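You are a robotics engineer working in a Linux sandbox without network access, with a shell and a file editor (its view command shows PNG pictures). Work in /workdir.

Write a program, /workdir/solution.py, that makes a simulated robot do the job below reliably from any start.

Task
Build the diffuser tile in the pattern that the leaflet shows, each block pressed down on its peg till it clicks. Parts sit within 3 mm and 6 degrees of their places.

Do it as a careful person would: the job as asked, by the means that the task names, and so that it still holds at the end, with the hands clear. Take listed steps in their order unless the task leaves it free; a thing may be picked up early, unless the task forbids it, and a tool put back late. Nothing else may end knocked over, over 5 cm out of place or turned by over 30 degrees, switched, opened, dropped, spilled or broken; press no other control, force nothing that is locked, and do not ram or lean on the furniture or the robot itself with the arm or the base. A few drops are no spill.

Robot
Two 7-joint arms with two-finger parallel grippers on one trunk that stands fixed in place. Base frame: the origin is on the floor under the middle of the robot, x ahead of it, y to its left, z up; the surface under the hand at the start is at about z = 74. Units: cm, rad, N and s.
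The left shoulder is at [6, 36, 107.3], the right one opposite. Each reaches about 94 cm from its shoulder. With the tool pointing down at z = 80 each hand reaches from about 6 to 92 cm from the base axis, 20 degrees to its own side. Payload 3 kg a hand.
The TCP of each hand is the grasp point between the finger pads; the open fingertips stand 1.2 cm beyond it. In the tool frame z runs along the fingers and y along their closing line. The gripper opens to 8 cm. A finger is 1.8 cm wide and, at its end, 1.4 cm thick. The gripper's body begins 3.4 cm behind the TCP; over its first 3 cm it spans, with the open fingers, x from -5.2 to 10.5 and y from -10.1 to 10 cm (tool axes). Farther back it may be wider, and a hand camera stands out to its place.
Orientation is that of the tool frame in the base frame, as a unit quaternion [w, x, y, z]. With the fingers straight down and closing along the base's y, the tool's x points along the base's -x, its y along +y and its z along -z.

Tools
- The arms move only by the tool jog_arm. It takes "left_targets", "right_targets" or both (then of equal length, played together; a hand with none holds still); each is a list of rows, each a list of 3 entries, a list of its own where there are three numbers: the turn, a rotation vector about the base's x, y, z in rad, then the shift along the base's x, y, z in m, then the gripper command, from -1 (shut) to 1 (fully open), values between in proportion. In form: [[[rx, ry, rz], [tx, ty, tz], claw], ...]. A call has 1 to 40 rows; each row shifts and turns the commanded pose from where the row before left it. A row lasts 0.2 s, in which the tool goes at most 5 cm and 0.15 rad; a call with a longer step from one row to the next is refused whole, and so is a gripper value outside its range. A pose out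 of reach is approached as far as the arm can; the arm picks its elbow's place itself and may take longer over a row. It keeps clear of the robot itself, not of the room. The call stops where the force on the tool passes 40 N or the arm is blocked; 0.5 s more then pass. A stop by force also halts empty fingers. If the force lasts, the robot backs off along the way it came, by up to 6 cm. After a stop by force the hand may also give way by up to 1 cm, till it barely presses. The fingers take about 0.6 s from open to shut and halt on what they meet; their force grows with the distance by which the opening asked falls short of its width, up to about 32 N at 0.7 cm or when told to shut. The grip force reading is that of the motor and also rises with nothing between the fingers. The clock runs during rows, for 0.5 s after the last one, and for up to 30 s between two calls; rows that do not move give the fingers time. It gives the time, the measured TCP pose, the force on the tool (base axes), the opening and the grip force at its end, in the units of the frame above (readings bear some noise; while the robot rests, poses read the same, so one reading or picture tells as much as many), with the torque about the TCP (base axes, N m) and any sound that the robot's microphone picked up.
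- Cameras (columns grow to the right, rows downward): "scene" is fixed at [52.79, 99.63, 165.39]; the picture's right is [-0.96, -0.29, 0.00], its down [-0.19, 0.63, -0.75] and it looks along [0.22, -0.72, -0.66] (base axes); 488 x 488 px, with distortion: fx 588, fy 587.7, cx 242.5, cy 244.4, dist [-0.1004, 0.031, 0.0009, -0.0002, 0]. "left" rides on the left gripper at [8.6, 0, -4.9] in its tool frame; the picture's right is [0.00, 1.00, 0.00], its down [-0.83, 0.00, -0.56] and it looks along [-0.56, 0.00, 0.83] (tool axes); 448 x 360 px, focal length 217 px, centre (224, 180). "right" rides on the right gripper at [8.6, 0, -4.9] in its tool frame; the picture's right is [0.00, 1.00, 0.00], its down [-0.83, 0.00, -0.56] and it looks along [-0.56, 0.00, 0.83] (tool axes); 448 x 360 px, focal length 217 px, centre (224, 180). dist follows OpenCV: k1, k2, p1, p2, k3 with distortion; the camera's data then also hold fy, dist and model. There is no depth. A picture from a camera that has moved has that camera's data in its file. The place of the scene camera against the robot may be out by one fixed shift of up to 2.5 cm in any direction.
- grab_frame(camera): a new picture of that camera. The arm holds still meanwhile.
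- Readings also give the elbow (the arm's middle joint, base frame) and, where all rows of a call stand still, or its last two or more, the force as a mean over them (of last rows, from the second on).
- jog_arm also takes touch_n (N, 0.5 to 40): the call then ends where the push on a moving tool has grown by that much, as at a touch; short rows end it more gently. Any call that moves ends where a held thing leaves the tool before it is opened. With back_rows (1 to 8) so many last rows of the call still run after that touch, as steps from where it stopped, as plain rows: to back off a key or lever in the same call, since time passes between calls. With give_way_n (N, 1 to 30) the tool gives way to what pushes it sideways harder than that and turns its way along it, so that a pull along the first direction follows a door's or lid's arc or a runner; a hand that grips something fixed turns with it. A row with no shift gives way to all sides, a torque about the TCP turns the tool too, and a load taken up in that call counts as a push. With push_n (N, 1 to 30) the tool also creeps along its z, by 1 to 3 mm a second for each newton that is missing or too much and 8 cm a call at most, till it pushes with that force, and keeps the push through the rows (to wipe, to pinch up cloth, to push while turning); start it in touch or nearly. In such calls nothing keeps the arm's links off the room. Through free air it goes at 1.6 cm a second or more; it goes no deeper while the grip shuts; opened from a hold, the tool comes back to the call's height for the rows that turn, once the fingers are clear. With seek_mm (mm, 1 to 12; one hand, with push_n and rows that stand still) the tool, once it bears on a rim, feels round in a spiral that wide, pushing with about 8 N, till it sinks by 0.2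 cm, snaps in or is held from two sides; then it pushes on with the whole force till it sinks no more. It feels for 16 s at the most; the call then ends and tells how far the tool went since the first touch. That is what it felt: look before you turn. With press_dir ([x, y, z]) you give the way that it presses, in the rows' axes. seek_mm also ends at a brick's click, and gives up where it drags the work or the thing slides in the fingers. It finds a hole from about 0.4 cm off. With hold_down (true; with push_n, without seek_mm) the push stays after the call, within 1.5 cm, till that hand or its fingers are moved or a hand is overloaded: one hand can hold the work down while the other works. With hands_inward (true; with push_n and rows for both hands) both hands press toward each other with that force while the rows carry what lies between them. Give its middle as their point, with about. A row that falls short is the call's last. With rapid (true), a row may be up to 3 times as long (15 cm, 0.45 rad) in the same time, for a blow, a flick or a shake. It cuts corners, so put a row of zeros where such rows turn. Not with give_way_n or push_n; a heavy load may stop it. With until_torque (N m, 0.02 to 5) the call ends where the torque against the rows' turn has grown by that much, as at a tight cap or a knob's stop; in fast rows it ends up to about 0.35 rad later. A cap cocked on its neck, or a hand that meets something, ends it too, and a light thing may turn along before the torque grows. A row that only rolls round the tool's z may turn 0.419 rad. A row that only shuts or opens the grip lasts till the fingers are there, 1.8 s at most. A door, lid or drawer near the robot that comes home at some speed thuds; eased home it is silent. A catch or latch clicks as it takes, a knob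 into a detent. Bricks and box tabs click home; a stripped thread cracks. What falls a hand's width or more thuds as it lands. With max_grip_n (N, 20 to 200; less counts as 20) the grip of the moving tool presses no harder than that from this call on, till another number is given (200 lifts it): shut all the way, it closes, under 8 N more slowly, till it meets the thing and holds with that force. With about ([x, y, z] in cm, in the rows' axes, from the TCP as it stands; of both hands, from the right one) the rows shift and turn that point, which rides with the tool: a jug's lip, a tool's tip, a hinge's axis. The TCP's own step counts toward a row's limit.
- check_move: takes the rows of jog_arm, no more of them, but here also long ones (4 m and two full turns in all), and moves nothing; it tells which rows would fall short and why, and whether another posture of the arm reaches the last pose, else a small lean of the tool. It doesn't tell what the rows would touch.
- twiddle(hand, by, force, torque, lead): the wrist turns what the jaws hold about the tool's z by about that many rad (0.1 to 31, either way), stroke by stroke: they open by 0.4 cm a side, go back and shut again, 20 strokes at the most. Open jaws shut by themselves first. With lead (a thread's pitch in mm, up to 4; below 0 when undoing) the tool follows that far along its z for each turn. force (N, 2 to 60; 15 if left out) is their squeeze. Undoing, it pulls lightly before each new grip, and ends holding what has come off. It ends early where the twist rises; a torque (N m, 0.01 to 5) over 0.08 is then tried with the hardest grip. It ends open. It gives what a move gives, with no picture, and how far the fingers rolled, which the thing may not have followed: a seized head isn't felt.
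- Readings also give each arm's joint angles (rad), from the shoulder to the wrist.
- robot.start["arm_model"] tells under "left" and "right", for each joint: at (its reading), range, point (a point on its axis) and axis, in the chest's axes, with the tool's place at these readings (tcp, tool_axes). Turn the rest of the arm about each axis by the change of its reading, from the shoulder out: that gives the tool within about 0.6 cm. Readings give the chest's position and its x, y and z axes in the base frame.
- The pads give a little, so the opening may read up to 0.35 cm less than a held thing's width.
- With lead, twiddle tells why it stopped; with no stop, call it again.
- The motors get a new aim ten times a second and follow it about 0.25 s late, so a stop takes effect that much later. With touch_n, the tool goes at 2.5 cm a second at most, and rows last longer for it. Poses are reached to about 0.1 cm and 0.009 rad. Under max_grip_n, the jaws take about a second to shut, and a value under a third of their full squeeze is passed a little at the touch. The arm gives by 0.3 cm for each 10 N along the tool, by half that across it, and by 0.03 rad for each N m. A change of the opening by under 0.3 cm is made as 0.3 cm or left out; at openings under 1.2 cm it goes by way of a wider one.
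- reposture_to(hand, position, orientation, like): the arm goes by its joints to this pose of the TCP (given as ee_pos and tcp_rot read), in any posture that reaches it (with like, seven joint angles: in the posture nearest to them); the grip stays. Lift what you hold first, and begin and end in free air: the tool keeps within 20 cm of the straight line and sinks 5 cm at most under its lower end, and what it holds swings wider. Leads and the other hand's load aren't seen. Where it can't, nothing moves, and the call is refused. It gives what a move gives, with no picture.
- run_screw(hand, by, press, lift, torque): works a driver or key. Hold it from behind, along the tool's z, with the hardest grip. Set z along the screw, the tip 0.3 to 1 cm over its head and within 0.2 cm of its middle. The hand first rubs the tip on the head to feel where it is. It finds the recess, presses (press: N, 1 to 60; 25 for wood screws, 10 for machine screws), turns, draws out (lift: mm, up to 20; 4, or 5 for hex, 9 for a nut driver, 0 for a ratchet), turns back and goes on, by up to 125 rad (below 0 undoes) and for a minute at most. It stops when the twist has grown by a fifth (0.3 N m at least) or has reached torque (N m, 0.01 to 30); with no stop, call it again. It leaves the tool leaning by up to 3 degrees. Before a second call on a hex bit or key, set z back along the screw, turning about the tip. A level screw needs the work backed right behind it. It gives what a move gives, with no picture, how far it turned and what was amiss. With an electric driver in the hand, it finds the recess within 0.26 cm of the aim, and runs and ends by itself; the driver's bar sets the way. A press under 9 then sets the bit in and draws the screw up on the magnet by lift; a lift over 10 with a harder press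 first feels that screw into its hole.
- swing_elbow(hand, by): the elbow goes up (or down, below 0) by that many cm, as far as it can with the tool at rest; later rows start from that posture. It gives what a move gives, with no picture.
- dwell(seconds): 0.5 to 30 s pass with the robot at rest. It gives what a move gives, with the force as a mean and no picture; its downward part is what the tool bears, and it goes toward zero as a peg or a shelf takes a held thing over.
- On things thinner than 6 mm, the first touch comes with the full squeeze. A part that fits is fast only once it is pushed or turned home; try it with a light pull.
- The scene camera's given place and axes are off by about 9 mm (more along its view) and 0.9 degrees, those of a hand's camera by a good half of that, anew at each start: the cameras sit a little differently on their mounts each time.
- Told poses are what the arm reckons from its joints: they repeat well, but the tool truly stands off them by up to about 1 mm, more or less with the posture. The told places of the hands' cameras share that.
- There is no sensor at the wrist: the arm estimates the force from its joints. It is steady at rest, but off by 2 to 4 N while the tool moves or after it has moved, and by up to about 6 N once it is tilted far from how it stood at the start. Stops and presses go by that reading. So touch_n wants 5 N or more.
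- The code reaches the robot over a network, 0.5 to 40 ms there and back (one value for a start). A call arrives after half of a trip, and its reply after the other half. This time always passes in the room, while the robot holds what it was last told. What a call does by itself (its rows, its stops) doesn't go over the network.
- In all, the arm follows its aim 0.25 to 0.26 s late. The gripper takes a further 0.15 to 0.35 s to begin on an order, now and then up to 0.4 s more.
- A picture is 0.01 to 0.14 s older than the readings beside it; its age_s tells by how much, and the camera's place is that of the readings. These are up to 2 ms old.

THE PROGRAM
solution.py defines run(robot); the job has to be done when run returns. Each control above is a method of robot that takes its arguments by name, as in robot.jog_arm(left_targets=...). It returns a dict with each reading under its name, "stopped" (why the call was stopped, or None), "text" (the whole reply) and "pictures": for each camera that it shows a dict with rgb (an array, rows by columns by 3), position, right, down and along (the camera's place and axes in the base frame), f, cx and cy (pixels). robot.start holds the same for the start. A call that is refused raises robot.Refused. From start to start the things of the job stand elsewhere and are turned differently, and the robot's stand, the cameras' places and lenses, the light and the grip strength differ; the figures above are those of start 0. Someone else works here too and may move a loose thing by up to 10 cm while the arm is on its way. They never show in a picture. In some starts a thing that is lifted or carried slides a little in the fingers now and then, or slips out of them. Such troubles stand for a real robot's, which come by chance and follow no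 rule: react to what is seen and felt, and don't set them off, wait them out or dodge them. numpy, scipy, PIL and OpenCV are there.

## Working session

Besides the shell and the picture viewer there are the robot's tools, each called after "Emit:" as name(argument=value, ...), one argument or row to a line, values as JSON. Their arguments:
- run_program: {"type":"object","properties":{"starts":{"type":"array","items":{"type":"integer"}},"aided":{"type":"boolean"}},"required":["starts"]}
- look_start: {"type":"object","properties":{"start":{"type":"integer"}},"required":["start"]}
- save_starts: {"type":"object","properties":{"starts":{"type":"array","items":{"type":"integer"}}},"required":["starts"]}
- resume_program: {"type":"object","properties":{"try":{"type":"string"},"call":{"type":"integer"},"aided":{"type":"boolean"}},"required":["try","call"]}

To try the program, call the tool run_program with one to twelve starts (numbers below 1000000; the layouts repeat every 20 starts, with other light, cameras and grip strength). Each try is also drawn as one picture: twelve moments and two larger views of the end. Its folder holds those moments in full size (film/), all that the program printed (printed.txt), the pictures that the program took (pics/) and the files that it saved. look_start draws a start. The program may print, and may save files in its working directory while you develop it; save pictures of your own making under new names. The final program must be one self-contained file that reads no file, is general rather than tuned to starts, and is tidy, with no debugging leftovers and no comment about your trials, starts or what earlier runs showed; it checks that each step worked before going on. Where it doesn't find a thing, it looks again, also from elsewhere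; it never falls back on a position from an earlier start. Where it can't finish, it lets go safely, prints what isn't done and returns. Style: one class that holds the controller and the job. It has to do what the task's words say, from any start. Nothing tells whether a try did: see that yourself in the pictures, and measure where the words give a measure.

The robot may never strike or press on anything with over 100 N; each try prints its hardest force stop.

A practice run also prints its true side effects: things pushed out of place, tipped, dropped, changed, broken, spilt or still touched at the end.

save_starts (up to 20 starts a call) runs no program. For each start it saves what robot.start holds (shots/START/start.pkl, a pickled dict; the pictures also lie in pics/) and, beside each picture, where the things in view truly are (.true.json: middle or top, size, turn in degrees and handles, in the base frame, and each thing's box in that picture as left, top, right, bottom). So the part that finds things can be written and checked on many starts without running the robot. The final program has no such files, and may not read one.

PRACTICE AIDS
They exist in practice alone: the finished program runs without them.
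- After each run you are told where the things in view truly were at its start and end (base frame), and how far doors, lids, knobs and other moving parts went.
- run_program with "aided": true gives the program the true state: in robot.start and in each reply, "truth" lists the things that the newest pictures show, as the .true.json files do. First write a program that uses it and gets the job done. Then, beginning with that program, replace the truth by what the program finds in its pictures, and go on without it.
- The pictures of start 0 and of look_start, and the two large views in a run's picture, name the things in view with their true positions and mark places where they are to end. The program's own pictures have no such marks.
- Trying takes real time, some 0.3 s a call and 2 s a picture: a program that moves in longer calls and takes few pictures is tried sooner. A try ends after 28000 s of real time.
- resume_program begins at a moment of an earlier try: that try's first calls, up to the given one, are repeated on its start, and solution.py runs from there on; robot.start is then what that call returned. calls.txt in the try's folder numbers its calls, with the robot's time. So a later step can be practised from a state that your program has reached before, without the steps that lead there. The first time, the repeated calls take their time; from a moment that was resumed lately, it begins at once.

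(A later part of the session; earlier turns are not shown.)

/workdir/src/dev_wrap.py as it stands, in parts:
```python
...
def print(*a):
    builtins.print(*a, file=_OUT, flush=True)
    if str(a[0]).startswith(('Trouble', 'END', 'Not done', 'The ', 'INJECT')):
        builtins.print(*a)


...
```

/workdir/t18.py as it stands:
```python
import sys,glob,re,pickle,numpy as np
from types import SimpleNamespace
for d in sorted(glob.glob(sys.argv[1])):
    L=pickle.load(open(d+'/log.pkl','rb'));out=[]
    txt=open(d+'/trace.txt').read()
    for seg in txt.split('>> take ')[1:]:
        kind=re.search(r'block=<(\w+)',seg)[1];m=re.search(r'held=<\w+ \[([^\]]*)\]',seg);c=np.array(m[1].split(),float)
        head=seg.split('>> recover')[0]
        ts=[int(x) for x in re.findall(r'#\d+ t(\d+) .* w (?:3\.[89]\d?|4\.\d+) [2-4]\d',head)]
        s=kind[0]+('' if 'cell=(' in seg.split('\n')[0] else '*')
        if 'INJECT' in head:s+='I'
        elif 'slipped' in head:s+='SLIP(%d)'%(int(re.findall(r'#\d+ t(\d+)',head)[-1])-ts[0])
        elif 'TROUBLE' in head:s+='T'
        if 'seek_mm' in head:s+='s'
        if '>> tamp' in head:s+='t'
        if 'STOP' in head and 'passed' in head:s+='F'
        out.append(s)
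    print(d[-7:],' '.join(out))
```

Emit:
run_program(
  starts=[36,37,38,39,40,41,42,43],
  aided=true,
)

```text
start 36: the program ran to its end; ended at 1287 s after 688 calls; force stops 0; side effects: none; picture: runs/015_start36/film.png
truly, at the start (base frame, cm): tall walnut block middle [82.5, 26.5, 81.1], turned -97.0 degrees; tall walnut block middle [82.5, -4.5, 81.1], turned -90.0 degrees; tall walnut block middle [82.5, 33.8, 81.1], turned -92.0 degrees; long oak block middle [82.5, -11.8, 79.8], turned -95.0 degrees; long oak block middle [73.5, 26.5, 79.8], turned -86.0 degrees; long oak block middle [73.5, -4.5, 79.8], turned -89.0 degrees; long oak block middle [73.5, 33.8, 79.8], turned -85.0 degrees; medium cedar block middle [73.5, -11.8, 78.6], turned -87.0 degrees; medium cedar block middle [73.5, 41.0, 78.6], turned -97.0 degrees; medium cedar block middle [73.5, -19.0, 78.6], turned -89.0 degrees; medium cedar block middle [64.5, 26.5, 78.6], turned -93.0 degrees; short birch block middle [64.5, -4.5, 77.3], turned -98.0 degrees; short birch block middle [64.5, 33.8, 77.3], turned -95.0 degrees; short birch block middle [64.5, -11.8, 77.3], turned -94.0 degrees; short birch block middle [64.5, 41.0, 77.3], turned -91.0 degrees; reel deck speed knob middle [29.5, 77.5, 90.0], turned to 0.0 degrees (shut 0.0, open 60.0)
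truly, at the end (base frame, cm): tall walnut block middle [72.8, 13.2, 82.9], turned 0.0 degrees; tall walnut block middle [77.1, 4.6, 82.9], turned -91.0 degrees; tall walnut block middle [81.4, 17.5, 82.9], turned -90.0 degrees; long oak block middle [68.5, 4.6, 81.7], turned -90.0 degrees; long oak block middle [77.1, 13.2, 81.7], turned -180.0 degrees; long oak block middle [81.4, 8.9, 81.7], turned -180.0 degrees; long oak block middle [68.5, 17.5, 81.7], turned -180.0 degrees; medium cedar block middle [81.4, 4.6, 80.4], turned -90.0 degrees; medium cedar block middle [77.1, 17.5, 80.4], turned 0.0 degrees; medium cedar block middle [72.8, 8.9, 80.4], turned -90.0 degrees; medium cedar block middle [68.5, 13.2, 80.4], turned 0.0 degrees; short birch block middle [68.5, 8.9, 79.2], turned -180.0 degrees; short birch block middle [81.4, 13.2, 79.2], turned -90.0 degrees; short birch block middle [72.8, 4.6, 79.2], turned -90.0 degrees; short birch block middle [72.8, 17.5, 79.2], turned -180.0 degrees; reel deck rewind button middle [54.0, 77.5, 89.4], slid to -0.0 (shut 0.0, open 0.2)
truly, parts that move: reel deck speed knob turns from 0 (shut) to 60 (open) degrees: 0 at the start, 0 to 0 on the way, 0 at the end; reel deck rewind button slides from 0 (shut) to 2 (open) mm: -0 at the start, -0 to -0 on the way, -0 at the end
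INJECT drop at [67.94 -4.88 89.42] row 12 of 20
Trouble: a block slipped out of the fingers
INJECT drop at [64.11 23.63 85.21] row 4 of 17
Trouble: a block slipped out of the fingers
INJECT drop at [81.37 13.15 86.8 ] row 16 of 18
Trouble: a block slipped out of the fingers
INJECT drop at [68.52 13.1  91.26] row 17 of 20
Trouble: a block slipped out of the fingers
INJECT drop at [72.79  8.84 90.82] row 19 of 19
Trouble: a block slipped out of the fingers
INJECT drop at [72.84 13.12 97.66] row 18 of 21
Trouble: a block slipped out of the fingers
INJECT drop at [81.15 -2.14 95.6 ] row 5 of 9
Trouble: a block slipped out of the fingers
The tile is built.
END seated 15 calls 688 views 189 real 1319 cpu 209

start 37: the program ran to its end; ended at 1253 s after 631 calls; force stops 0; side effects: none; picture: runs/015_start37/film.png
truly, at the start (base frame, cm): tall walnut block middle [82.5, 26.5, 81.1], turned -97.0 degrees; tall walnut block middle [82.5, -4.5, 81.1], turned -90.0 degrees; tall walnut block middle [82.5, 33.8, 81.1], turned -92.0 degrees; long oak block middle [82.5, -11.8, 79.8], turned -95.0 degrees; long oak block middle [73.5, 26.5, 79.8], turned -86.0 degrees; long oak block middle [73.5, -4.5, 79.8], turned -89.0 degrees; long oak block middle [73.5, 33.8, 79.8], turned -85.0 degrees; medium cedar block middle [73.5, -11.8, 78.6], turned -87.0 degrees; medium cedar block middle [73.5, 41.0, 78.6], turned -97.0 degrees; medium cedar block middle [73.5, -19.0, 78.6], turned -89.0 degrees; medium cedar block middle [64.5, 26.5, 78.6], turned -93.0 degrees; short birch block middle [64.5, -4.5, 77.3], turned -98.0 degrees; short birch block middle [64.5, 33.8, 77.3], turned -95.0 degrees; short birch block middle [64.5, -11.8, 77.3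], turned -94.0 degrees; short birch block middle [64.5, 41.0, 77.3], turned -91.0 degrees; reel deck speed knob middle [29.5, 77.5, 90.0], turned to 0.0 degrees (shut 0.0, open 60.0)
truly, at the end (base frame, cm): tall walnut block middle [82.5, 26.5, 81.1], turned -97.0 degrees; tall walnut block middle [82.5, -4.5, 81.1], turned -90.0 degrees; tall walnut block middle [82.5, 33.8, 81.1], turned -92.0 degrees; long oak block middle [82.5, -11.8, 79.8], turned -95.0 degrees; long oak block middle [73.4, 26.9, 79.8], turned -94.0 degrees; long oak block middle [73.5, -4.5, 79.8], turned -89.0 degrees; long oak block middle [73.5, 33.8, 79.8], turned -85.0 degrees; medium cedar block middle [73.5, -11.8, 78.6], turned -87.0 degrees; medium cedar block middle [73.5, 41.0, 78.6], turned -97.0 degrees; medium cedar block middle [73.5, -19.0, 78.6], turned -89.0 degrees; medium cedar block middle [64.5, 26.5, 78.6], turned -93.0 degrees; short birch block middle [68.5, 8.8, 79.2], turned -90.0 degrees; short birch block middle [64.5, 33.8, 77.3], turned -95.0 degrees; short birch block middle [72.9, 4.5, 79.2], turned -90.0 degrees; short birch block middle [68.8, 22.8, 78.3], turned 168.0 degrees; reel deck rewind button middle [54.0, 77.5, 89.4], slid to -0.0 (shut 0.0, open 0.2)
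truly, parts that move: reel deck speed knob turns from 0 (shut) to 60 (open) degrees: 0 at the start, 0 to 0 on the way, 0 at the end; reel deck rewind button slides from 0 (shut) to 2 (open) mm: -0 at the start, -0 to -0 on the way, -0 at the end
INJECT drop at [66.11  0.69 83.42] row 11 of 15
Trouble: a block slipped out of the fingers
INJECT drop at [59.56  3.25 83.3 ] row 7 of 16
Trouble: a block slipped out of the fingers
INJECT drop at [68.06 -4.95 89.31] row 12 of 20
Trouble: a block slipped out of the fingers
INJECT drop at [72.88  4.45 88.62] row 9 of 12
Trouble: a block slipped out of the fingers
INJECT drop at [71.9  19.96 89.27] row 16 of 21
Trouble: a block slipped out of the fingers
Trouble: a birch block is not where it seemed to be
Trouble: a birch block is not where it seemed to be
Trouble: a birch block is no longer where it was
Trouble: a birch block is no longer where it was
Trouble: a birch block is no longer where it was
Trouble: the left arm did not get where it was sent
Not done: the left arm did not get where it was sent.  Blocks still to be seated: 2 birch, 4 cedar, 4 oak, 3 walnut.
Trouble: the left arm did not get where it was sent
END seated 2 calls 631 views 221 real 1227 cpu 263

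start 38: the program ran to its end; ended at 692 s after 340 calls; force stops 0; side effects: df block14 on the floor; picture: runs/015_start38/film.png
truly, at the start (base frame, cm): tall walnut block middle [82.5, 26.5, 81.1], turned -97.0 degrees; tall walnut block middle [82.5, -4.5, 81.1], turned -90.0 degrees; tall walnut block middle [82.5, 33.8, 81.1], turned -92.0 degrees; long oak block middle [82.5, -11.8, 79.8], turned -95.0 degrees; long oak block middle [73.5, 26.5, 79.8], turned -86.0 degrees; long oak block middle [73.5, -4.5, 79.8], turned -89.0 degrees; long oak block middle [73.5, 33.8, 79.8], turned -85.0 degrees; medium cedar block middle [73.5, -11.8, 78.6], turned -87.0 degrees; medium cedar block middle [73.5, 41.0, 78.6], turned -97.0 degrees; medium cedar block middle [73.5, -19.0, 78.6], turned -89.0 degrees; medium cedar block middle [64.5, 26.5, 78.6], turned -93.0 degrees; short birch block middle [64.5, -4.5, 77.3], turned -98.0 degrees; short birch block middle [64.5, 33.8, 77.3], turned -95.0 degrees; short birch block middle [64.5, -11.8, 77.3], turned -94.0 degrees; short birch block middle [64.5, 41.0, 77.3], turned -91.0 degrees
truly, at the end (base frame, cm): tall walnut block middle [82.5, 26.5, 81.1], turned -97.0 degrees; tall walnut block middle [82.5, -4.5, 81.1], turned -90.0 degrees; tall walnut block middle [82.5, 33.8, 81.1], turned -92.0 degrees; long oak block middle [82.5, -11.8, 79.8], turned -95.0 degrees; long oak block middle [73.5, 26.5, 79.8], turned -86.0 degrees; long oak block middle [73.5, -4.5, 79.8], turned -89.0 degrees; long oak block middle [73.5, 33.8, 79.8], turned -85.0 degrees; medium cedar block middle [73.5, -11.8, 78.6], turned -87.0 degrees; medium cedar block middle [73.5, 41.0, 78.6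], turned -97.0 degrees; medium cedar block middle [73.5, -19.0, 78.6], turned -89.0 degrees; medium cedar block middle [64.5, 26.5, 78.6], turned -93.0 degrees; short birch block middle [68.5, 8.9, 79.2], turned -180.0 degrees; short birch block middle [64.5, 33.8, 77.3], turned -95.0 degrees; short birch block middle [72.8, 4.6, 79.2], turned -180.0 degrees; short birch block middle [46.7, 13.2, 1.7], turned 64.0 degrees
INJECT drop at [69.97 25.28 89.36] row 14 of 21
Trouble: a block slipped out of the fingers
Trouble: a birch block is not where it seemed to be
Trouble: a birch block is not where it seemed to be
Trouble: a birch block was not found
Trouble: a birch block is not where it seemed to be
Trouble: a birch block was not found
Trouble: a birch block was not found
Not done: a birch block was not found.  Blocks still to be seated: 2 birch, 4 cedar, 4 oak, 3 walnut.
END seated 2 calls 340 views 133 real 736 cpu 161

start 39: the program ran to its end; ended at 1266 s after 667 calls; force stops 0; side effects: none; picture: runs/015_start39/film.png
truly, at the start (base frame, cm): tall walnut block middle [82.5, 26.5, 81.1], turned -97.0 degrees; tall walnut block middle [82.5, -4.5, 81.1], turned -90.0 degrees; tall walnut block middle [82.5, 33.8, 81.1], turned -92.0 degrees; long oak block middle [82.5, -11.8, 79.8], turned -95.0 degrees; long oak block middle [73.5, 26.5, 79.8], turned -86.0 degrees; long oak block middle [73.5, -4.5, 79.8], turned -89.0 degrees; long oak block middle [73.5, 33.8, 79.8], turned -85.0 degrees; medium cedar block middle [73.5, -11.8, 78.6], turned -87.0 degrees; medium cedar block middle [73.5, 41.0, 78.6], turned -97.0 degrees; medium cedar block middle [73.5, -19.0, 78.6], turned -89.0 degrees; medium cedar block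 middle [64.5, 26.5, 78.6], turned -93.0 degrees; short birch block middle [64.5, -4.5, 77.3], turned -98.0 degrees; short birch block middle [64.5, 33.8, 77.3], turned -95.0 degrees; short birch block middle [64.5, -11.8, 77.3], turned -94.0 degrees; short birch block middle [64.5, 41.0, 77.3], turned -91.0 degrees; diffuser board middle [72.0, 11.0, 75.3], turned -90.0 degrees
truly, at the end (base frame, cm): tall walnut block middle [72.8, 13.2, 82.9], turned 0.0 degrees; tall walnut block middle [77.1, 4.6, 82.9], turned -90.0 degrees; tall walnut block middle [81.4, 17.5, 82.9], turned -89.0 degrees; long oak block middle [68.5, 4.6, 81.7], turned 180.0 degrees; long oak block middle [77.1, 13.2, 81.7], turned 180.0 degrees; long oak block middle [81.4, 8.9, 81.7], turned -180.0 degrees; long oak block middle [68.5, 17.5, 81.7], turned 0.0 degrees; medium cedar block middle [72.8, 8.9, 80.4], turned 0.0 degrees; medium cedar block middle [77.1, 17.5, 80.4], turned 0.0 degrees; medium cedar block middle [68.5, 13.2, 80.4], turned -90.0 degrees; medium cedar block middle [81.4, 4.6, 80.4], turned 90.0 degrees; short birch block middle [68.5, 8.9, 79.2], turned -180.0 degrees; short birch block middle [81.4, 13.2, 79.2], turned -90.0 degrees; short birch block middle [72.8, 4.6, 79.2], turned -180.0 degrees; short birch block middle [72.8, 17.5, 79.2], turned 180.0 degrees; reel deck rewind button middle [54.0, 77.5, 89.4], slid to -0.0 (shut 0.0, open 0.2)
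truly, parts that move: reel deck rewind button slides from 0 (shut) to 2 (open) mm: -0 at the start, -0 to -0 on the way, -0 at the end
INJECT drop at [68.59  8.8  83.65] row 15 of 15
Trouble: a block slipped out of the fingers
INJECT drop at [59.66 -7.94 83.97] row 14 of 17
Trouble: a block slipped out of the fingers
Trouble: a block slipped out of the fingers
INJECT drop at [68.48 13.11 87.75] row 19 of 20
Trouble: a block slipped out of the fingers
INJECT drop at [81.37  8.94 92.74] row 17 of 17
Trouble: a block slipped out of the fingers
INJECT drop at [77.27 13.25 95.07] row 16 of 17
Trouble: a block slipped out of the fingers
INJECT drop at [73.5  33.72 87.8 ] row 3 of 16
Trouble: a block slipped out of the fingers
The tile is built.
END seated 15 calls 667 views 194 real 1315 cpu 222

start 40: the program ran to its end; ended at 1474 s after 758 calls; force stops 0; side effects: df block6 on the floor; picture: runs/015_start40/film.png
truly, at the start (base frame, cm): tall walnut block middle [82.5, 26.5, 81.1], turned -97.0 degrees; tall walnut block middle [82.5, -4.5, 81.1], turned -90.0 degrees; tall walnut block middle [82.5, 33.8, 81.1], turned -92.0 degrees; long oak block middle [82.5, -11.8, 79.8], turned -95.0 degrees; long oak block middle [73.5, 26.5, 79.8], turned -86.0 degrees; long oak block middle [73.5, -4.5, 79.8], turned -89.0 degrees; long oak block middle [73.5, 33.8, 79.8], turned -85.0 degrees; medium cedar block middle [73.5, -11.8, 78.6], turned -87.0 degrees; medium cedar block middle [73.5, 41.0, 78.6], turned -97.0 degrees; medium cedar block middle [73.5, -19.0, 78.6], turned -89.0 degrees; medium cedar block middle [64.5, 26.5, 78.6], turned -93.0 degrees; short birch block middle [64.5, -4.5, 77.3], turned -98.0 degrees; short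 birch block middle [64.5, 33.8, 77.3], turned -95.0 degrees; short birch block middle [64.5, -11.8, 77.3], turned -94.0 degrees; short birch block middle [64.5, 41.0, 77.3], turned -91.0 degrees; blue patch plug middle [80.2, -29.4, 74.7], turned 0.0 degrees
truly, at the end (base frame, cm): tall walnut block middle [82.5, 26.5, 81.1], turned -97.0 degrees; tall walnut block middle [82.5, -4.5, 81.1], turned -90.0 degrees; tall walnut block middle [82.5, 33.8, 81.1], turned -92.0 degrees; long oak block middle [68.6, 4.5, 81.7], turned -180.0 degrees; long oak block middle [73.5, 26.5, 79.8], turned -86.0 degrees; long oak block middle [81.4, 8.9, 81.7], turned -180.0 degrees; long oak block middle [18.0, 26.8, 4.2], turned -4.0 degrees; medium cedar block middle [81.5, 4.6, 80.4], turned -180.0 degrees; medium cedar block middle [77.1, 17.5, 80.4], turned 0.0 degrees; medium cedar block middle [68.5, 13.1, 80.4], turned -90.0 degrees; medium cedar block middle [72.8, 8.9, 80.4], turned -179.0 degrees; short birch block middle [68.5, 8.8, 79.2], turned 180.0 degrees; short birch block middle [81.4, 13.2, 79.2], turned -90.0 degrees; short birch block middle [72.9, 4.6, 79.2], turned 1.0 degrees; short birch block middle [72.8, 17.5, 79.2], turned -180.0 degrees
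Trouble: a block slipped out of the fingers
Trouble: a block slipped out of the fingers
INJECT drop at [73.03  5.68 91.75] row 15 of 19
Trouble: a block slipped out of the fingers
INJECT drop at [68.51  4.58 96.67] row 18 of 21
Trouble: a block slipped out of the fingers
INJECT drop at [70.2  22.96 93.79] row 15 of 20
Trouble: a block slipped out of the fingers
Trouble: a oak block is not where it seemed to be
Trouble: a oak block is not where it seemed to be
Trouble: a oak block is not where it seemed to be
Trouble: a oak block is not where it seemed to be
Trouble: a oak block is not where it seemed to be
Trouble: a oak block was not found
Not done: a oak block was not found.  Blocks still to be seated: 0 birch, 0 cedar, 2 oak, 3 walnut.
END seated 10 calls 758 views 245 real 1450 cpu 269

start 41: the program ran to its end; ended at 1210 s after 643 calls; force stops 0; side effects: none; picture: runs/015_start41/film.png
truly, at the start (base frame, cm): tall walnut block middle [82.5, 26.5, 81.1], turned -97.0 degrees; tall walnut block middle [82.5, -4.5, 81.1], turned -90.0 degrees; tall walnut block middle [82.5, 33.8, 81.1], turned -92.0 degrees; long oak block middle [82.5, -11.8, 79.8], turned -95.0 degrees; long oak block middle [73.5, 26.5, 79.8], turned -86.0 degrees; long oak block middle [73.5, -4.5, 79.8], turned -89.0 degrees; long oak block middle [73.5, 33.8, 79.8], turned -85.0 degrees; medium cedar block middle [73.5, -11.8, 78.6], turned -87.0 degrees; medium cedar block middle [73.5, 41.0, 78.6], turned -97.0 degrees; medium cedar block middle [73.5, -19.0, 78.6], turned -89.0 degrees; medium cedar block middle [64.5, 26.5, 78.6], turned -93.0 degrees; short birch block middle [64.5, -4.5, 77.3], turned -98.0 degrees; short birch block middle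 [64.5, 33.8, 77.3], turned -95.0 degrees; short birch block middle [64.5, -11.8, 77.3], turned -94.0 degrees; short birch block middle [64.5, 41.0, 77.3], turned -91.0 degrees; blue patch plug middle [80.2, -29.4, 74.7], turned 0.0 degrees
truly, at the end (base frame, cm): tall walnut block middle [72.8, 13.2, 82.9], turned 0.0 degrees; tall walnut block middle [77.1, 4.6, 82.9], turned -90.0 degrees; tall walnut block middle [81.4, 17.5, 82.9], turned -90.0 degrees; long oak block middle [68.5, 4.5, 81.7], turned 180.0 degrees; long oak block middle [77.1, 13.2, 81.7], turned -89.0 degrees; long oak block middle [81.4, 8.9, 81.7], turned -90.0 degrees; long oak block middle [68.5, 17.4, 81.7], turned -180.0 degrees; medium cedar block middle [72.8, 8.9, 80.4], turned 0.0 degrees; medium cedar block middle [77.1, 17.5, 80.4], turned 0.0 degrees; medium cedar block middle [68.5, 13.1, 80.4], turned -90.0 degrees; medium cedar block middle [81.4, 4.6, 80.4], turned -180.0 degrees; short birch block middle [68.5, 8.8, 79.2], turned -180.0 degrees; short birch block middle [81.4, 13.2, 79.2], turned -90.0 degrees; short birch block middle [72.8, 4.6, 79.2], turned -90.0 degrees; short birch block middle [72.8, 17.5, 79.2], turned -180.0 degrees
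INJECT drop at [70.48 -0.13 89.32] row 14 of 20
Trouble: a block slipped out of the fingers
INJECT drop at [60.71 -2.88 85.33] row 13 of 19
Trouble: a block slipped out of the fingers
INJECT drop at [60.71 -2.88 86.28] row 2 of 21
Trouble: a block slipped out of the fingers
INJECT drop at [73.59 26.41 92.37] row 11 of 17
Trouble: a block slipped out of the fingers
The tile is built.
END seated 15 calls 643 views 162 real 1267 cpu 182

start 42: the program ran to its end; ended at 1387 s after 721 calls; force stops 0; side effects: none; picture: runs/015_start42/film.png
truly, at the start (base frame, cm): tall walnut block middle [82.5, 26.5, 81.1], turned -97.0 degrees; tall walnut block middle [82.5, -4.5, 81.1], turned -90.0 degrees; tall walnut block middle [82.5, 33.8, 81.1], turned -92.0 degrees; long oak block middle [82.5, -11.8, 79.8], turned -95.0 degrees; long oak block middle [73.5, 26.5, 79.8], turned -86.0 degrees; long oak block middle [73.5, -4.5, 79.8], turned -89.0 degrees; long oak block middle [73.5, 33.8, 79.8], turned -85.0 degrees; medium cedar block middle [73.5, -11.8, 78.6], turned -87.0 degrees; medium cedar block middle [73.5, 41.0, 78.6], turned -97.0 degrees; medium cedar block middle [73.5, -19.0, 78.6], turned -89.0 degrees; medium cedar block middle [64.5, 26.5, 78.6], turned -93.0 degrees; short birch block middle [64.5, -4.5, 77.3], turned -98.0 degrees; short birch block middle [64.5, 33.8, 77.3], turned -95.0 degrees; short birch block middle [64.5, -11.8, 77.3], turned -94.0 degrees; short birch block middle [64.5, 41.0, 77.3], turned -91.0 degrees; blue patch plug middle [80.2, -29.4, 74.7], turned 0.0 degrees
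truly, at the end (base frame, cm): tall walnut block middle [72.8, 13.1, 82.9], turned 0.0 degrees; tall walnut block middle [77.1, 4.5, 82.9], turned -90.0 degrees; tall walnut block middle [81.4, 17.4, 82.9], turned 0.0 degrees; long oak block middle [68.5, 4.5, 81.7], turned -90.0 degrees; long oak block middle [77.1, 13.1, 81.7], turned -180.0 degrees; long oak block middle [81.4, 8.8, 81.7], turned -180.0 degrees; long oak block middle [68.5, 17.4, 81.7], turned -180.0 degrees; medium cedar block middle [72.8, 8.8, 80.4], turned 0.0 degrees; medium cedar block middle [77.1, 17.4, 80.4], turned 0.0 degrees; medium cedar block middle [68.5, 13.1, 80.4], turned -90.0 degrees; medium cedar block middle [81.4, 4.5, 80.4], turned 90.0 degrees; short birch block middle [68.5, 8.8, 79.2], turned 180.0 degrees; short birch block middle [81.4, 13.1, 79.2], turned -90.0 degrees; short birch block middle [72.8, 4.5, 79.2], turned -179.0 degrees; short birch block middle [72.8, 17.4, 79.2], turned 179.0 degrees
INJECT drop at [72.82 17.39 86.55] row 19 of 21
Trouble: a block slipped out of the fingers
INJECT drop at [59.69 -7.89 85.33] row 16 of 18
Trouble: a block slipped out of the fingers
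INJECT drop at [74.87 32.31 91.38] row 12 of 21
Trouble: a block slipped out of the fingers
INJECT drop at [59.66 24.55 89.95] row 17 of 23
Trouble: a block slipped out of the fingers
Trouble: a block slipped out of the fingers
The tile is built.
END seated 15 calls 721 views 192 real 1439 cpu 228

start 43: the program ran to its end; ended at 768 s after 415 calls; force stops 0; side effects: none; picture: runs/015_start43/film.png
truly, at the start (base frame, cm): tall walnut block middle [82.5, 26.5, 81.1], turned -97.0 degrees; tall walnut block middle [82.5, -4.5, 81.1], turned -90.0 degrees; tall walnut block middle [82.5, 33.8, 81.1], turned -92.0 degrees; long oak block middle [82.5, -11.8, 79.8], turned -95.0 degrees; long oak block middle [73.5, 26.5, 79.8], turned -86.0 degrees; long oak block middle [73.5, -4.5, 79.8], turned -89.0 degrees; long oak block middle [73.5, 33.8, 79.8], turned -85.0 degrees; medium cedar block middle [73.5, -11.8, 78.6], turned -87.0 degrees; medium cedar block middle [73.5, 41.0, 78.6], turned -97.0 degrees; medium cedar block middle [73.5, -19.0, 78.6], turned -89.0 degrees; medium cedar block middle [64.5, 26.5, 78.6], turned -93.0 degrees; short birch block middle [64.5, -4.5, 77.3], turned -98.0 degrees; short birch block middle [64.5, 33.8, 77.3], turned -95.0 degrees; short birch block middle [64.5, -11.8, 77.3], turned -94.0 degrees; short birch block middle [64.5, 41.0, 77.3], turned -91.0 degrees; red patch plug middle [80.2, 51.4, 74.7], turned -180.0 degrees
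truly, at the end (base frame, cm): tall walnut block middle [72.8, 13.1, 82.9], turned 0.0 degrees; tall walnut block middle [77.1, 4.5, 82.9], turned -90.0 degrees; tall walnut block middle [81.4, 17.5, 82.9], turned -90.0 degrees; long oak block middle [68.5, 4.5, 81.7], turned -90.0 degrees; long oak block middle [77.1, 13.1, 81.7], turned -180.0 degrees; long oak block middle [81.4, 8.9, 81.7], turned -90.0 degrees; long oak block middle [68.5, 17.4, 81.7], turned 180.0 degrees; medium cedar block middle [72.8, 8.8, 80.4], turned 0.0 degrees; medium cedar block middle [77.1, 17.4, 80.4], turned 0.0 degrees; medium cedar block middle [68.5, 13.1, 80.4], turned -90.0 degrees; medium cedar block middle [81.4, 4.6, 80.4], turned -180.0 degrees; short birch block middle [81.4, 13.2, 79.2], turned -90.0 degrees; short birch block middle [72.8, 4.5, 79.2], turned -180.0 degrees; short birch block middle [72.8, 17.4, 79.2], turned -180.0 degrees; reel deck rewind button middle [54.0, 77.5, 89.4], slid to -0.0 (shut 0.0, open 0.2); reel deck speed knob middle [29.5, 77.5, 90.0], turned to 0.0 degrees (shut 0.0, open 60.0)
truly, parts that move: reel deck rewind button slides from 0 (shut) to 2 (open) mm: -0 at the start, -0 to -0 on the way, -0 at the end; reel deck speed knob turns from 0 (shut) to 60 (open) degrees: 0 at the start, 0 to 0 on the way, 0 at the end
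INJECT drop at [81.45  8.81 93.  ] row 10 of 11
Trouble: a block slipped out of the fingers
INJECT drop at [72.76 13.12 97.76] row 18 of 21
Trouble: a block slipped out of the fingers
The tile is built.
END seated 15 calls 415 views 94 real 840 cpu 94
```

```bash
cd /workdir && python t18.py 'runs/015_*' && grep -n "INJECT" runs/015_start37/trace.txt | tail -1 && awk '/INJECT drop at \[71.9/{f=1} f' runs/015_start37/trace.txt | grep -v "look left\|look right" | grep -v "^      #.* [lr] [0-9]*r  \[" | cut -c1-230 | head -90
```

```text
start36 b* b*I b* b* c*I b*I c* c*I c* c* c*I c* c* c* o* o* o* o* w*I w* w*I w*
start37 b*I b* b* b* b*I b* b*I b*I b*I b*T b*T b*T
start38 b* b*s b*I
start39 b*I b*s b*s c*I b*SLIP(2) b*t c* c*I c* c*s o*I o* o*I o*I o* w* w* w*
start40 b* b*SLIP(3) b*st b* c* b* c*SLIP(2) c*st c* c*I c* c* c* o*t o*I o*I
start41 b* b*I b* b* b* b*s c*I b*t c*t c* c* c*I c* o* o* o*t o*I o* w* w*t w*t
start42 b* b* b*I c*I b* c*I c*I c* c* c* c* c* c* o*t o*SLIP(2) o* o*s o*t o*t w* w*t w*
start43 b*s b* b* c* b* c* c* c*s c* o*I o* o* o* w*I w* w*
631:INJECT drop at [71.9  19.96 89.27] row 16 of 21
INJECT drop at [71.9  19.96 89.27] row 16 of 21
        truth: long oak block [73.4, 26.9, 79.8] yaw -94.0 tilt 0
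        truth: short birch block [68.8, 22.8, 78.3] yaw 168.0 tilt 90
!! TROUBLE a block slipped out of the fingers
Trouble: a block slipped out of the fingers
>> recover
>> survey
>> survey_views left
   survey_views -> [<view 140>, <view 141>, <view 142>, <view 143>] (0.1s)
>> survey_views right
   survey_views -> [<view 144>, <view 145>, <view 146>, <view 147>] (0.1s)
      <cedar [ 73.5  -19.08  78.51] yaw1.3 z[-0.  0.  1.] support=0.92 score=0.41>
      <cedar [ 73.47 -11.86  78.56] yaw2.8 z[-0.  0.  1.] support=0.88 score=0.41>
      <oak [ 82.54 -11.81  79.71] yaw-4.0 z[-0. -0.  1.] support=0.92 score=0.41>
      <cedar [73.47 40.91 78.6 ] yaw-7.2 z[-0. -0.  1.] support=0.93 score=0.40>
      <oak [73.43 -4.56 79.86] yaw0.8 z[ 0. -0.  1.] support=0.88 score=0.40>
      <walnut [82.44 26.4  81.09] yaw-7.7 z[-0. -0.  1.] support=0.74 score=0.40>
      <walnut [82.53 33.71 81.  ] yaw-2.8 z[-0. -0.  1.] support=0.76 score=0.38>
      <walnut [82.34 -4.61 81.21] yaw1.0 z[-0.  0.  1.] support=0.75 score=0.38>
      <cedar [64.39 26.45 78.68] yaw-3.3 z[ 0. -0.  1.] support=0.92 score=0.37>
      <oak [73.37 26.85 79.88] yaw-3.4 z[ 0. -0.  1.] support=0.86 score=0.35>
      <oak [73.48 33.71 79.85] yaw5.3 z[-0.  0.  1.] support=0.85 score=0.34>
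      <birch [64.46 33.73 77.34] yaw-5.6 z[-0. -0.  1.] support=0.74 score=0.33>
      <birch [95.13 19.93 77.48] yaw-41.0 z[-0.41 -0.83  0.37] support=0.49 score=0.13>
>> inspect <birch [95.13 19.93 77.48] yaw-41.0 z[-0.41 -0.83  0.37] support=0.49 score=0.13>
   examine <views=[6 items] solids=[15 items] depths=[6 items]> <birch [95.13 19.93 77.48] yaw-41.0 z[-0.41 -0.83  0.37] support=0.49 score=0.13> -> None (6.4s)
!! TROUBLE a birch block is not where it seemed to be
Trouble: a birch block is not where it seemed to be
>> recover
>> survey
>> survey_views left
   survey_views -> [<view 160>, <view 161>, <view 162>, <view 163>] (0.1s)
>> survey_views right
   survey_views -> [<view 164>, <view 165>, <view 166>, <view 167>] (0.1s)
      <walnut [82.48 33.68 81.05] yaw-2.0 z[-0. -0.  1.] support=0.78 score=0.42>
      <cedar [73.44 40.95 78.64] yaw-7.0 z[-0. -0.  1.] support=0.96 score=0.41>
      <walnut [82.44 26.48 81.08] yaw-6.9 z[-0.   -0.01  1.  ] support=0.78 score=0.41>
      <cedar [ 73.52 -19.11  78.49] yaw1.2 z[-0.  0.  1.] support=0.83 score=0.40>
      <cedar [ 73.49 -11.88  78.55] yaw3.3 z[-0.  0.  1.] support=0.89 score=0.40>
      <oak [73.46 -4.54 79.84] yaw1.1 z[-0. -0.  1.] support=0.87 score=0.39>
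      <oak [ 82.57 -11.88  79.69] yaw-4.3 z[-0. -0.  1.] support=0.85 score=0.39>
      <cedar [64.4  26.42 78.63] yaw-3.4 z[ 0. -0.  1.] support=0.88 score=0.38>
      <walnut [82.5  -4.49 80.99] yaw0.5 z[-0.  0.  1.] support=0.69 score=0.38>
      <oak [73.46 33.69 79.87] yaw5.0 z[-0.  0.  1.] support=0.93 score=0.37>
      <oak [73.37 26.87 79.86] yaw-3.4 z[-0. -0.  1.] support=0.78 score=0.36>
      <birch [64.45 33.73 77.41] yaw-5.7 z[-0. -0.  1.] support=0.70 score=0.33>
      <birch [94.73 20.87 77.73] yaw-33.9 z[0.62 0.05 0.78] support=0.57 score=0.11>
>> inspect <birch [94.73 20.87 77.73] yaw-33.9 z[0.62 0.05 0.78] support=0.57 score=0.11>
   examine <views=[6 items] solids=[15 items] depths=[6 items]> <birch [94.73 20.87 77.73] yaw-33.9 z[0.62 0.05 0.78] support=0.57 score=0.11> -> None (6.8s)
!! TROUBLE a birch block is not where it seemed to be
Trouble: a birch block is not where it seemed to be
>> recover
>> survey
>> survey_views left
   survey_views -> [<view 180>, <view 181>, <view 182>, <view 183>] (0.1s)
>> survey_views right
   survey_views -> [<view 184>, <view 185>, <view 186>, <view 187>] (0.1s)
      <cedar [ 73.52 -19.09  78.49] yaw1.3 z[-0.  0.  1.] support=0.87 score=0.41>
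      <cedar [ 73.49 -11.87  78.54] yaw3.5 z[-0.  0.  1.] support=0.88 score=0.41>
      <oak [73.45 -4.53 79.84] yaw1.2 z[-0. -0.  1.] support=0.82 score=0.40>
      <walnut [82.42 26.44 81.12] yaw-7.4 z[-0.01 -0.01  1.  ] support=0.73 score=0.40>
      <cedar [73.5  40.93 78.57] yaw-7.3 z[-0. -0.  1.] support=0.93 score=0.39>
      <oak [ 82.55 -11.83  79.72] yaw-3.9 z[-0. -0.  1.] support=0.84 score=0.39>
      <walnut [82.52 33.69 81.  ] yaw-2.6 z[-0. -0.  1.] support=0.77 score=0.37>
      <cedar [64.39 26.47 78.68] yaw-3.5 z[ 0. -0.  1.] support=0.99 score=0.36>
      <walnut [82.36 -4.56 81.19] yaw0.5 z[-0.  0.  1.] support=0.75 score=0.35>
      <oak [73.35 26.87 79.91] yaw-3.4 z[ 0. -0.  1.] support=0.81 score=0.34>
      <birch [64.47 33.73 77.36] yaw-5.2 z[-0. -0.  1.] support=0.87 score=0.33>
      <oak [73.46 33.72 79.88] yaw4.9 z[-0.  0.  1.] support=0.87 score=0.32>
      <birch [68.74 22.79 78.33] yaw-11.5 z[-0.2  -0.98 -0.01] support=0.85 score=0.29>
>> inspect <birch [68.74 22.79 78.33] yaw-11.5 z[-0.2  -0.98 -0.01] support=0.85 score=0.29>
   examine <views=[6 items] solids=[15 items] depths=[6 items]> <birch [68.74 22.79 78.33] yaw-11.5 z[-0.2  -0.98 -0.01] support=0.85 score=0.29> -> <birch [68.79 22.82 78.34] yaw-12.8 z[-0.21 -0.98 -0.01]> (6.4s)
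      <birch [68.79 22.82 78.34] yaw-12.8 z[0.21 0.98 0.01]>
      #564 t1154 l 0r {'hand': 'left', 'position': [43.97, 46.94, 109.19], 'orientation': [-0.002, -0.001, 1.0, 0.002], 'like': [0.0, -0.5, 0.0, 2.5, 0.0, 1.1, 0.0]} [ 43.98  46.96 109.25] F [-0.6  1.4  1.5] w 7.99 0.1  
   plan_rescue <birch [68.79 22.82 78.34] yaw-12.8 z[0.21 0.98 0.01]> -> <block=<birch [68.79 22.82 78.34] yaw-12.8 z[0.21 0.98 0.01]> hand=left held=<birch [ 0.19 -0.13  2.24] yaw27.6 z[ 0.99 -0.01  0.14]> quarter=0 opening=4.90 
>> take <block=<birch [68.79 22.82 78.34] yaw-12.8 z[0.21 0.98 0.01]> hand=left held=<birch [ 0.19 -0.13  2.24] yaw27.6 z[ 0.99 -0.01  0.14]> quarter=0 opening=4.90 cell=None>
!! TROUBLE a birch block is no longer where it was
Trouble: a birch block is no longer where it was
>> recover
>> survey
>> survey_views left
   survey_views -> [<view 203>, <view 204>, <view 205>, <view 206>] (0.1s)
>> survey_views right
   survey_views -> [<view 207>, <view 208>, <view 209>, <view 210>] (0.1s)
      <cedar [ 73.5  -19.08  78.49] yaw1.1 z[-0.  0.  1.] support=0.88 score=0.42>
      <oak [73.44 -4.54 79.84] yaw1.0 z[-0. -0.  1.] support=0.86 score=0.41>
      <cedar [ 73.47 -11.86  78.56] yaw2.9 z[-0.  0.  1.] support=0.81 score=0.40>
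      <walnut [82.41 26.44 81.14] yaw-7.6 z[-0.01 -0.01  1.  ] support=0.72 score=0.40>
      <cedar [73.47 40.93 78.61] yaw-7.1 z[-0. -0.  1.] support=0.91 score=0.39>
      <walnut [82.53 33.7  81.01] yaw-2.6 z[-0. -0.  1.] support=0.80 score=0.39>
```

```bash
cd /workdir && awk '/INJECT drop at \[71.9/{f=1} f' runs/015_start37/trace.txt | awk '/plan_rescue/{g=1} g' | grep -v "look left\|look right\|^      <\(cedar\|oak\|walnut\)\|survey_views" | grep -v "^      #.* [lr] [0-9]*r  \[.*0.1  $" | cut -c1-260 | head -60
```

```text
   plan_rescue <birch [68.79 22.82 78.34] yaw-12.8 z[0.21 0.98 0.01]> -> <block=<birch [68.79 22.82 78.34] yaw-12.8 z[0.21 0.98 0.01]> hand=left held=<birch [ 0.19 -0.13  2.24] yaw27.6 z[ 0.99 -0.01  0.14]> quarter=0 opening=4.90 cell=None> (0.7s)
>> take <block=<birch [68.79 22.82 78.34] yaw-12.8 z[0.21 0.98 0.01]> hand=left held=<birch [ 0.19 -0.13  2.24] yaw27.6 z[ 0.99 -0.01  0.14]> quarter=0 opening=4.90 cell=None>
      #569 t1159 l 20r  [71.74 21.69 84.24] F [-0.6 -0.6  2.3] w 7.99 0.0  
      #570 t1160 l 1r  [71.74 21.69 84.25] F [-0.5 -0.7  2.4] w 4.9 0.0  
!! TROUBLE a birch block is no longer where it was
Trouble: a birch block is no longer where it was
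>> recover
      #572 t1163 l 6r  [71.68 21.64 96.57] F [-0.1  0.4  1.6] w 4.9 0.0  
>> survey
      #573 t1167 l 18r  [ 70.09  25.53 101.46] F [ 0.3 -0.8  1.7] w 4.9 0.0  
      #576 t1170 l 5r  [ 68.12  39.55 101.36] F [-0.1  0.2  1.1] w 7.99 0.2  
      #582 t1176 l 12r  [ 44.01  47.06 109.28] F [0.7 0.3 0.1] w 7.99 0.0  
      #589 t1185 r 5r  [ 76.1   -7.26 101.57] F [ 1.5 -1.5  0. ] w 7.99 0.0  
      <birch [68.71 22.81 78.34] yaw-12.7 z[0.2  0.98 0.01] support=0.85 score=0.34>
      <birch [64.46 33.73 77.35] yaw-5.7 z[-0. -0.  1.] support=0.81 score=0.30>
      #591 t1195 r 14r  [ 44.   -47.03 109.15] F [ 1.1 -0.9  1.2] w 7.99 0.0  
   plan_rescue <birch [68.71 22.81 78.34] yaw-12.7 z[0.2  0.98 0.01] support=0.85 score=0.34> -> <block=<birch [68.71 22.81 78.34] yaw-12.7 z[0.2  0.98 0.01] support=0.85 score=0.34> hand=left held=<birch [ 0.23 -0.12  2.16] yaw35.6 z[ 1.   -0.01  0.1 ]> quart
>> take <block=<birch [68.71 22.81 78.34] yaw-12.7 z[0.2  0.98 0.01] support=0.85 score=0.34> hand=left held=<birch [ 0.23 -0.12  2.16] yaw35.6 z[ 1.   -0.01  0.1 ]> quarter=0 opening=4.90 cell=None>
      #596 t1201 l 21r  [71.6  21.73 84.18] F [-0.5 -0.1  1. ] w 7.99 0.0  
!! TROUBLE a birch block is no longer where it was
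Trouble: a birch block is no longer where it was
>> recover
      #599 t1204 l 6r  [71.62 21.74 96.59] F [ 0.3 -0.6  1.6] w 4.9 0.2  
>> survey
      #609 t1217 l 11r  [ 43.98  47.04 109.31] F [ 1.8 -0.9  0.5] w 7.99 0.0  
      #614 t1224 r 4r  [ 75.73 -13.67 101.37] F [ 2.2 -1.3 -0.8] w 7.99 0.2  
      <birch [64.49 33.75 77.36] yaw-5.1 z[-0. -0.  1.] support=0.93 score=0.39>
      <birch [68.74 22.81 78.32] yaw-12.5 z[0.2  0.98 0.01] support=0.88 score=0.33>
      #618 t1235 r 15r  [ 44.1  -47.13 109.34] F [ 1.  -0.7  0.5] w 7.99 0.0  
   plan_rescue <birch [68.74 22.81 78.32] yaw-12.5 z[0.2  0.98 0.01] support=0.88 score=0.33> -> <block=<birch [68.74 22.81 78.32] yaw-12.5 z[0.2  0.98 0.01] support=0.88 score=0.33> hand=left held=<birch [ 0.34 -0.11  2.2 ] yaw34.6 z[ 1.   -0.01  0.09]> quart
>> take <block=<birch [68.74 22.81 78.32] yaw-12.5 z[0.2  0.98 0.01] support=0.88 score=0.33> hand=left held=<birch [ 0.34 -0.11  2.2 ] yaw34.6 z[ 1.   -0.01  0.09]> quarter=0 opening=4.90 cell=None>
!! TROUBLE a birch block is no longer where it was
Trouble: a birch block is no longer where it was
>> recover
      #626 t1243 l 6r  [72.6  21.38 86.26] F [0.3 0.3 2. ] w 4.9 0.0  ['left hand out of reach, approached as far as the arm can: row 1 (row 1: joint 1 at its end (1 is at the should']
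>> survey
      #627 t1244 l 21r  [72.56 21.5  89.63] F [ 0.7 -0.6  1. ] w 4.9 0.0  ['left hand out of reach, approached as far as the arm can: row 2 (row 2: joint 1 at its end (1 is at the should']
!! TROUBLE the left arm did not get where it was sent
Trouble: the left arm did not get where it was sent
!! TROUBLE the left arm did not get where it was sent
Not done: the left arm did not get where it was sent.  Blocks still to be seated: 2 birch, 4 cedar, 4 oak, 3 walnut.
      #628 t1245 l 20r  [72.51 21.72 91.67] F [0.6 0.4 1.8] w 4.9 0.0  ['left hand out of reach, approached as far as the arm can: row 1 (row 1: joint 1 at its end (1 is at the should']
!! TROUBLE the left arm did not get where it was sent
Trouble: the left arm did not get where it was sent
>> recover
      #629 t1246 l 4r  [72.61 21.75 91.8 ] F [0.  0.  1.6] w 4.9 0.0  ['left hand out of reach, approached as far as the arm can: row 1 (row 1: joint 1 at its end (1 is at the should']
      #630 t1250 l 20r  [ 43.86  47.   109.31] F [1.1 0.3 1.4] w 4.9 0.0  
      #631 t1253 l 0r {'hand': 'left', 'position': [43.86, 47.0, 109.31], 'orientation': [-0.002, 0.001, 1.0, 0.001], 'like': [0.0, -0.5, 0.0, 2.5, 0.0, 1.1, 0.0]} [ 43.85  46.97 109.27] F [-0.1  0.   1.3] w 4.9 0.1  
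END seated 2 calls 631 views 221 real 1227 cpu 263
```

```bash
cd /workdir && cat > t31.py <<'E'
import sys,glob,re
for d in sorted(glob.glob(sys.argv[1])):
    try: txt=open(d+'/trace.txt').read()
    except: continue
    for seg in txt.split('>> take ')[1:]:
        head=seg.split('>> recover')[0]
        if 'slipped' in head and 'INJECT' not in head:
            kind=re.search(r'block=<(\w+) (\[[^\]]*\])',seg)
            L=[l for l in head.splitlines() if re.match(r'\s+#\d+ t',l)]
            last=L[-1]
            m=re.search(r'#\d+ t(\d+) \w (\d+)r.*?(\[[-\d. ]+\]) F',last)
            tr=[l.strip()[7:] for l in (seg.split('>> survey')[0]+seg.split('>> survey',1)[-1][:3000]).splitlines() if 'truth:' in l and kind[1] in l]
            print(d[5:],kind[1],kind[2],'slip at',m[3],m[2]+'r','->',tr[-1][-50:] if tr else '')
E
python t31.py 'runs/0*'
```

```text
011_start22 birch [ 64.47 -11.93  77.38] slip at [69.03  3.74 86.39] 17r -> t birch block [67.7, -1.1, 77.3] yaw -127.0 tilt 0
011_start22 birch [67.69 -1.23 77.36] slip at [67.72 -1.05 83.83] 3r -> 
011_start23 cedar [59.48 -4.04 78.6 ] slip at [62.96  0.15 88.33] 18r -> m cedar block [60.2, -3.5, 78.6] yaw -176.0 tilt 0
011_start24 birch [64.42 33.93 77.35] slip at [64.41 34.07 89.16] 17r -> rt birch block [64.5, 33.9, 78.8] yaw -95.0 tilt 0
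011_start24 birch [64.39 34.06 77.3 ] slip at [81.42 13.42 84.25] 17r -> t birch block [81.3, 13.5, 79.9] yaw -90.0 tilt 11
011_start24 oak [73.5  -4.38 79.84] slip at [73.54 -4.37 92.24] 17r -> long oak block [73.8, -4.5, 79.8] yaw -90.0 tilt 0
011_start24 oak [ 82.61 -11.74  79.68] slip at [68.76  4.51 92.28] 14r -> long oak block [60.0, 6.5, 78.1] yaw -80.0 tilt 97
011_start26 birch [ 64.6  -11.84  77.34] slip at [72.84 17.43 82.84] 5r -> t birch block [72.8, 17.4, 79.3] yaw -180.0 tilt 0
011_start26 cedar [64.55 26.52 78.64] slip at [63.91 22.16 85.25] 16r -> um cedar block [64.5, 26.5, 80.1] yaw -95.0 tilt 0
011_start26 birch [64.55 33.85 77.4 ] slip at [81.46 13.12 83.75] 1r -> rt birch block [81.4, 13.1, 79.3] yaw -91.0 tilt 0
011_start26 cedar [73.61 41.1  78.46] slip at [74.96 34.32 94.24] 23r -> m cedar block [74.5, 47.1, 76.9] yaw 90.0 tilt 111
011_start26 cedar [59.63 -4.12 77.59] slip at [59.92 -4.28 81.44] 28r -> um cedar block [58.8, -4.5, 77.6] yaw 13.0 tilt 90
012_start28 birch [64.51 -4.44 77.35] slip at [66.79  2.93 83.51] 15r -> t birch block [65.2, -2.1, 77.3] yaw -149.0 tilt 0
012_start30 birch [64.5  33.81 77.36] slip at [64.57 33.93 83.44] 18r -> rt birch block [64.2, 33.3, 77.3] yaw -94.0 tilt 0
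012_start30 cedar [ 64.98 -21.38  78.55] slip at [ 65.2  -21.19  90.93] 22r -> cedar block [66.4, -28.1, 76.0] yaw -168.0 tilt 90
012_start30 walnut [82.38 26.48 81.13] slip at [82.41 26.48 94.75] 21r -> walnut block [83.1, 21.8, 79.4] yaw -130.0 tilt 77
012_start32 birch [64.49 -4.62 77.35] slip at [64.61 -4.6  83.22] 15r -> rt birch block [65.7, -5.3, 77.3] yaw -85.0 tilt 0
012_start32 oak [76.36 -9.23 77.6 ] slip at [ 75.93 -13.17  87.55] 7r -> ng oak block [76.6, -10.9, 77.6] yaw 162.0 tilt 90
012_start33 cedar [64.46 26.51 78.69] slip at [59.62 -7.91 82.96] 17r -> m cedar block [60.0, -5.3, 78.6] yaw -173.0 tilt 0
012_start33 birch [64.43 33.79 77.35] slip at [64.55 33.83 83.24] 18r -> 
012_start33 birch [64.33 33.79 77.34] slip at [64.33 33.76 87.21] 18r -> rt birch block [64.4, 33.8, 78.8] yaw -95.0 tilt 0
012_start35 birch [59.41 -7.78 77.61] slip at [59.51 -7.18 82.55] 29r ->  birch block [59.6, -6.9, 77.6] yaw -178.0 tilt 90
015_start39 birch [64.41 33.7  77.4 ] slip at [64.37 33.63 87.92] 18r -> rt birch block [64.5, 33.8, 78.8] yaw -95.0 tilt 0
015_start40 birch [ 64.62 -11.96  77.35] slip at [ 64.6  -11.82  88.9 ] 20r -> t birch block [66.3, -13.1, 77.3] yaw -72.0 tilt 0
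015_start40 cedar [73.49 40.95 78.59] slip at [73.52 40.86 89.77] 22r -> um cedar block [73.6, 40.5, 78.6] yaw -97.0 tilt 0
015_start42 oak [ 82.51 -11.84  79.76] slip at [ 82.43 -11.74  92.81] 18r -> ng oak block [81.6, -18.2, 77.6] yaw 178.0 tilt 90
```

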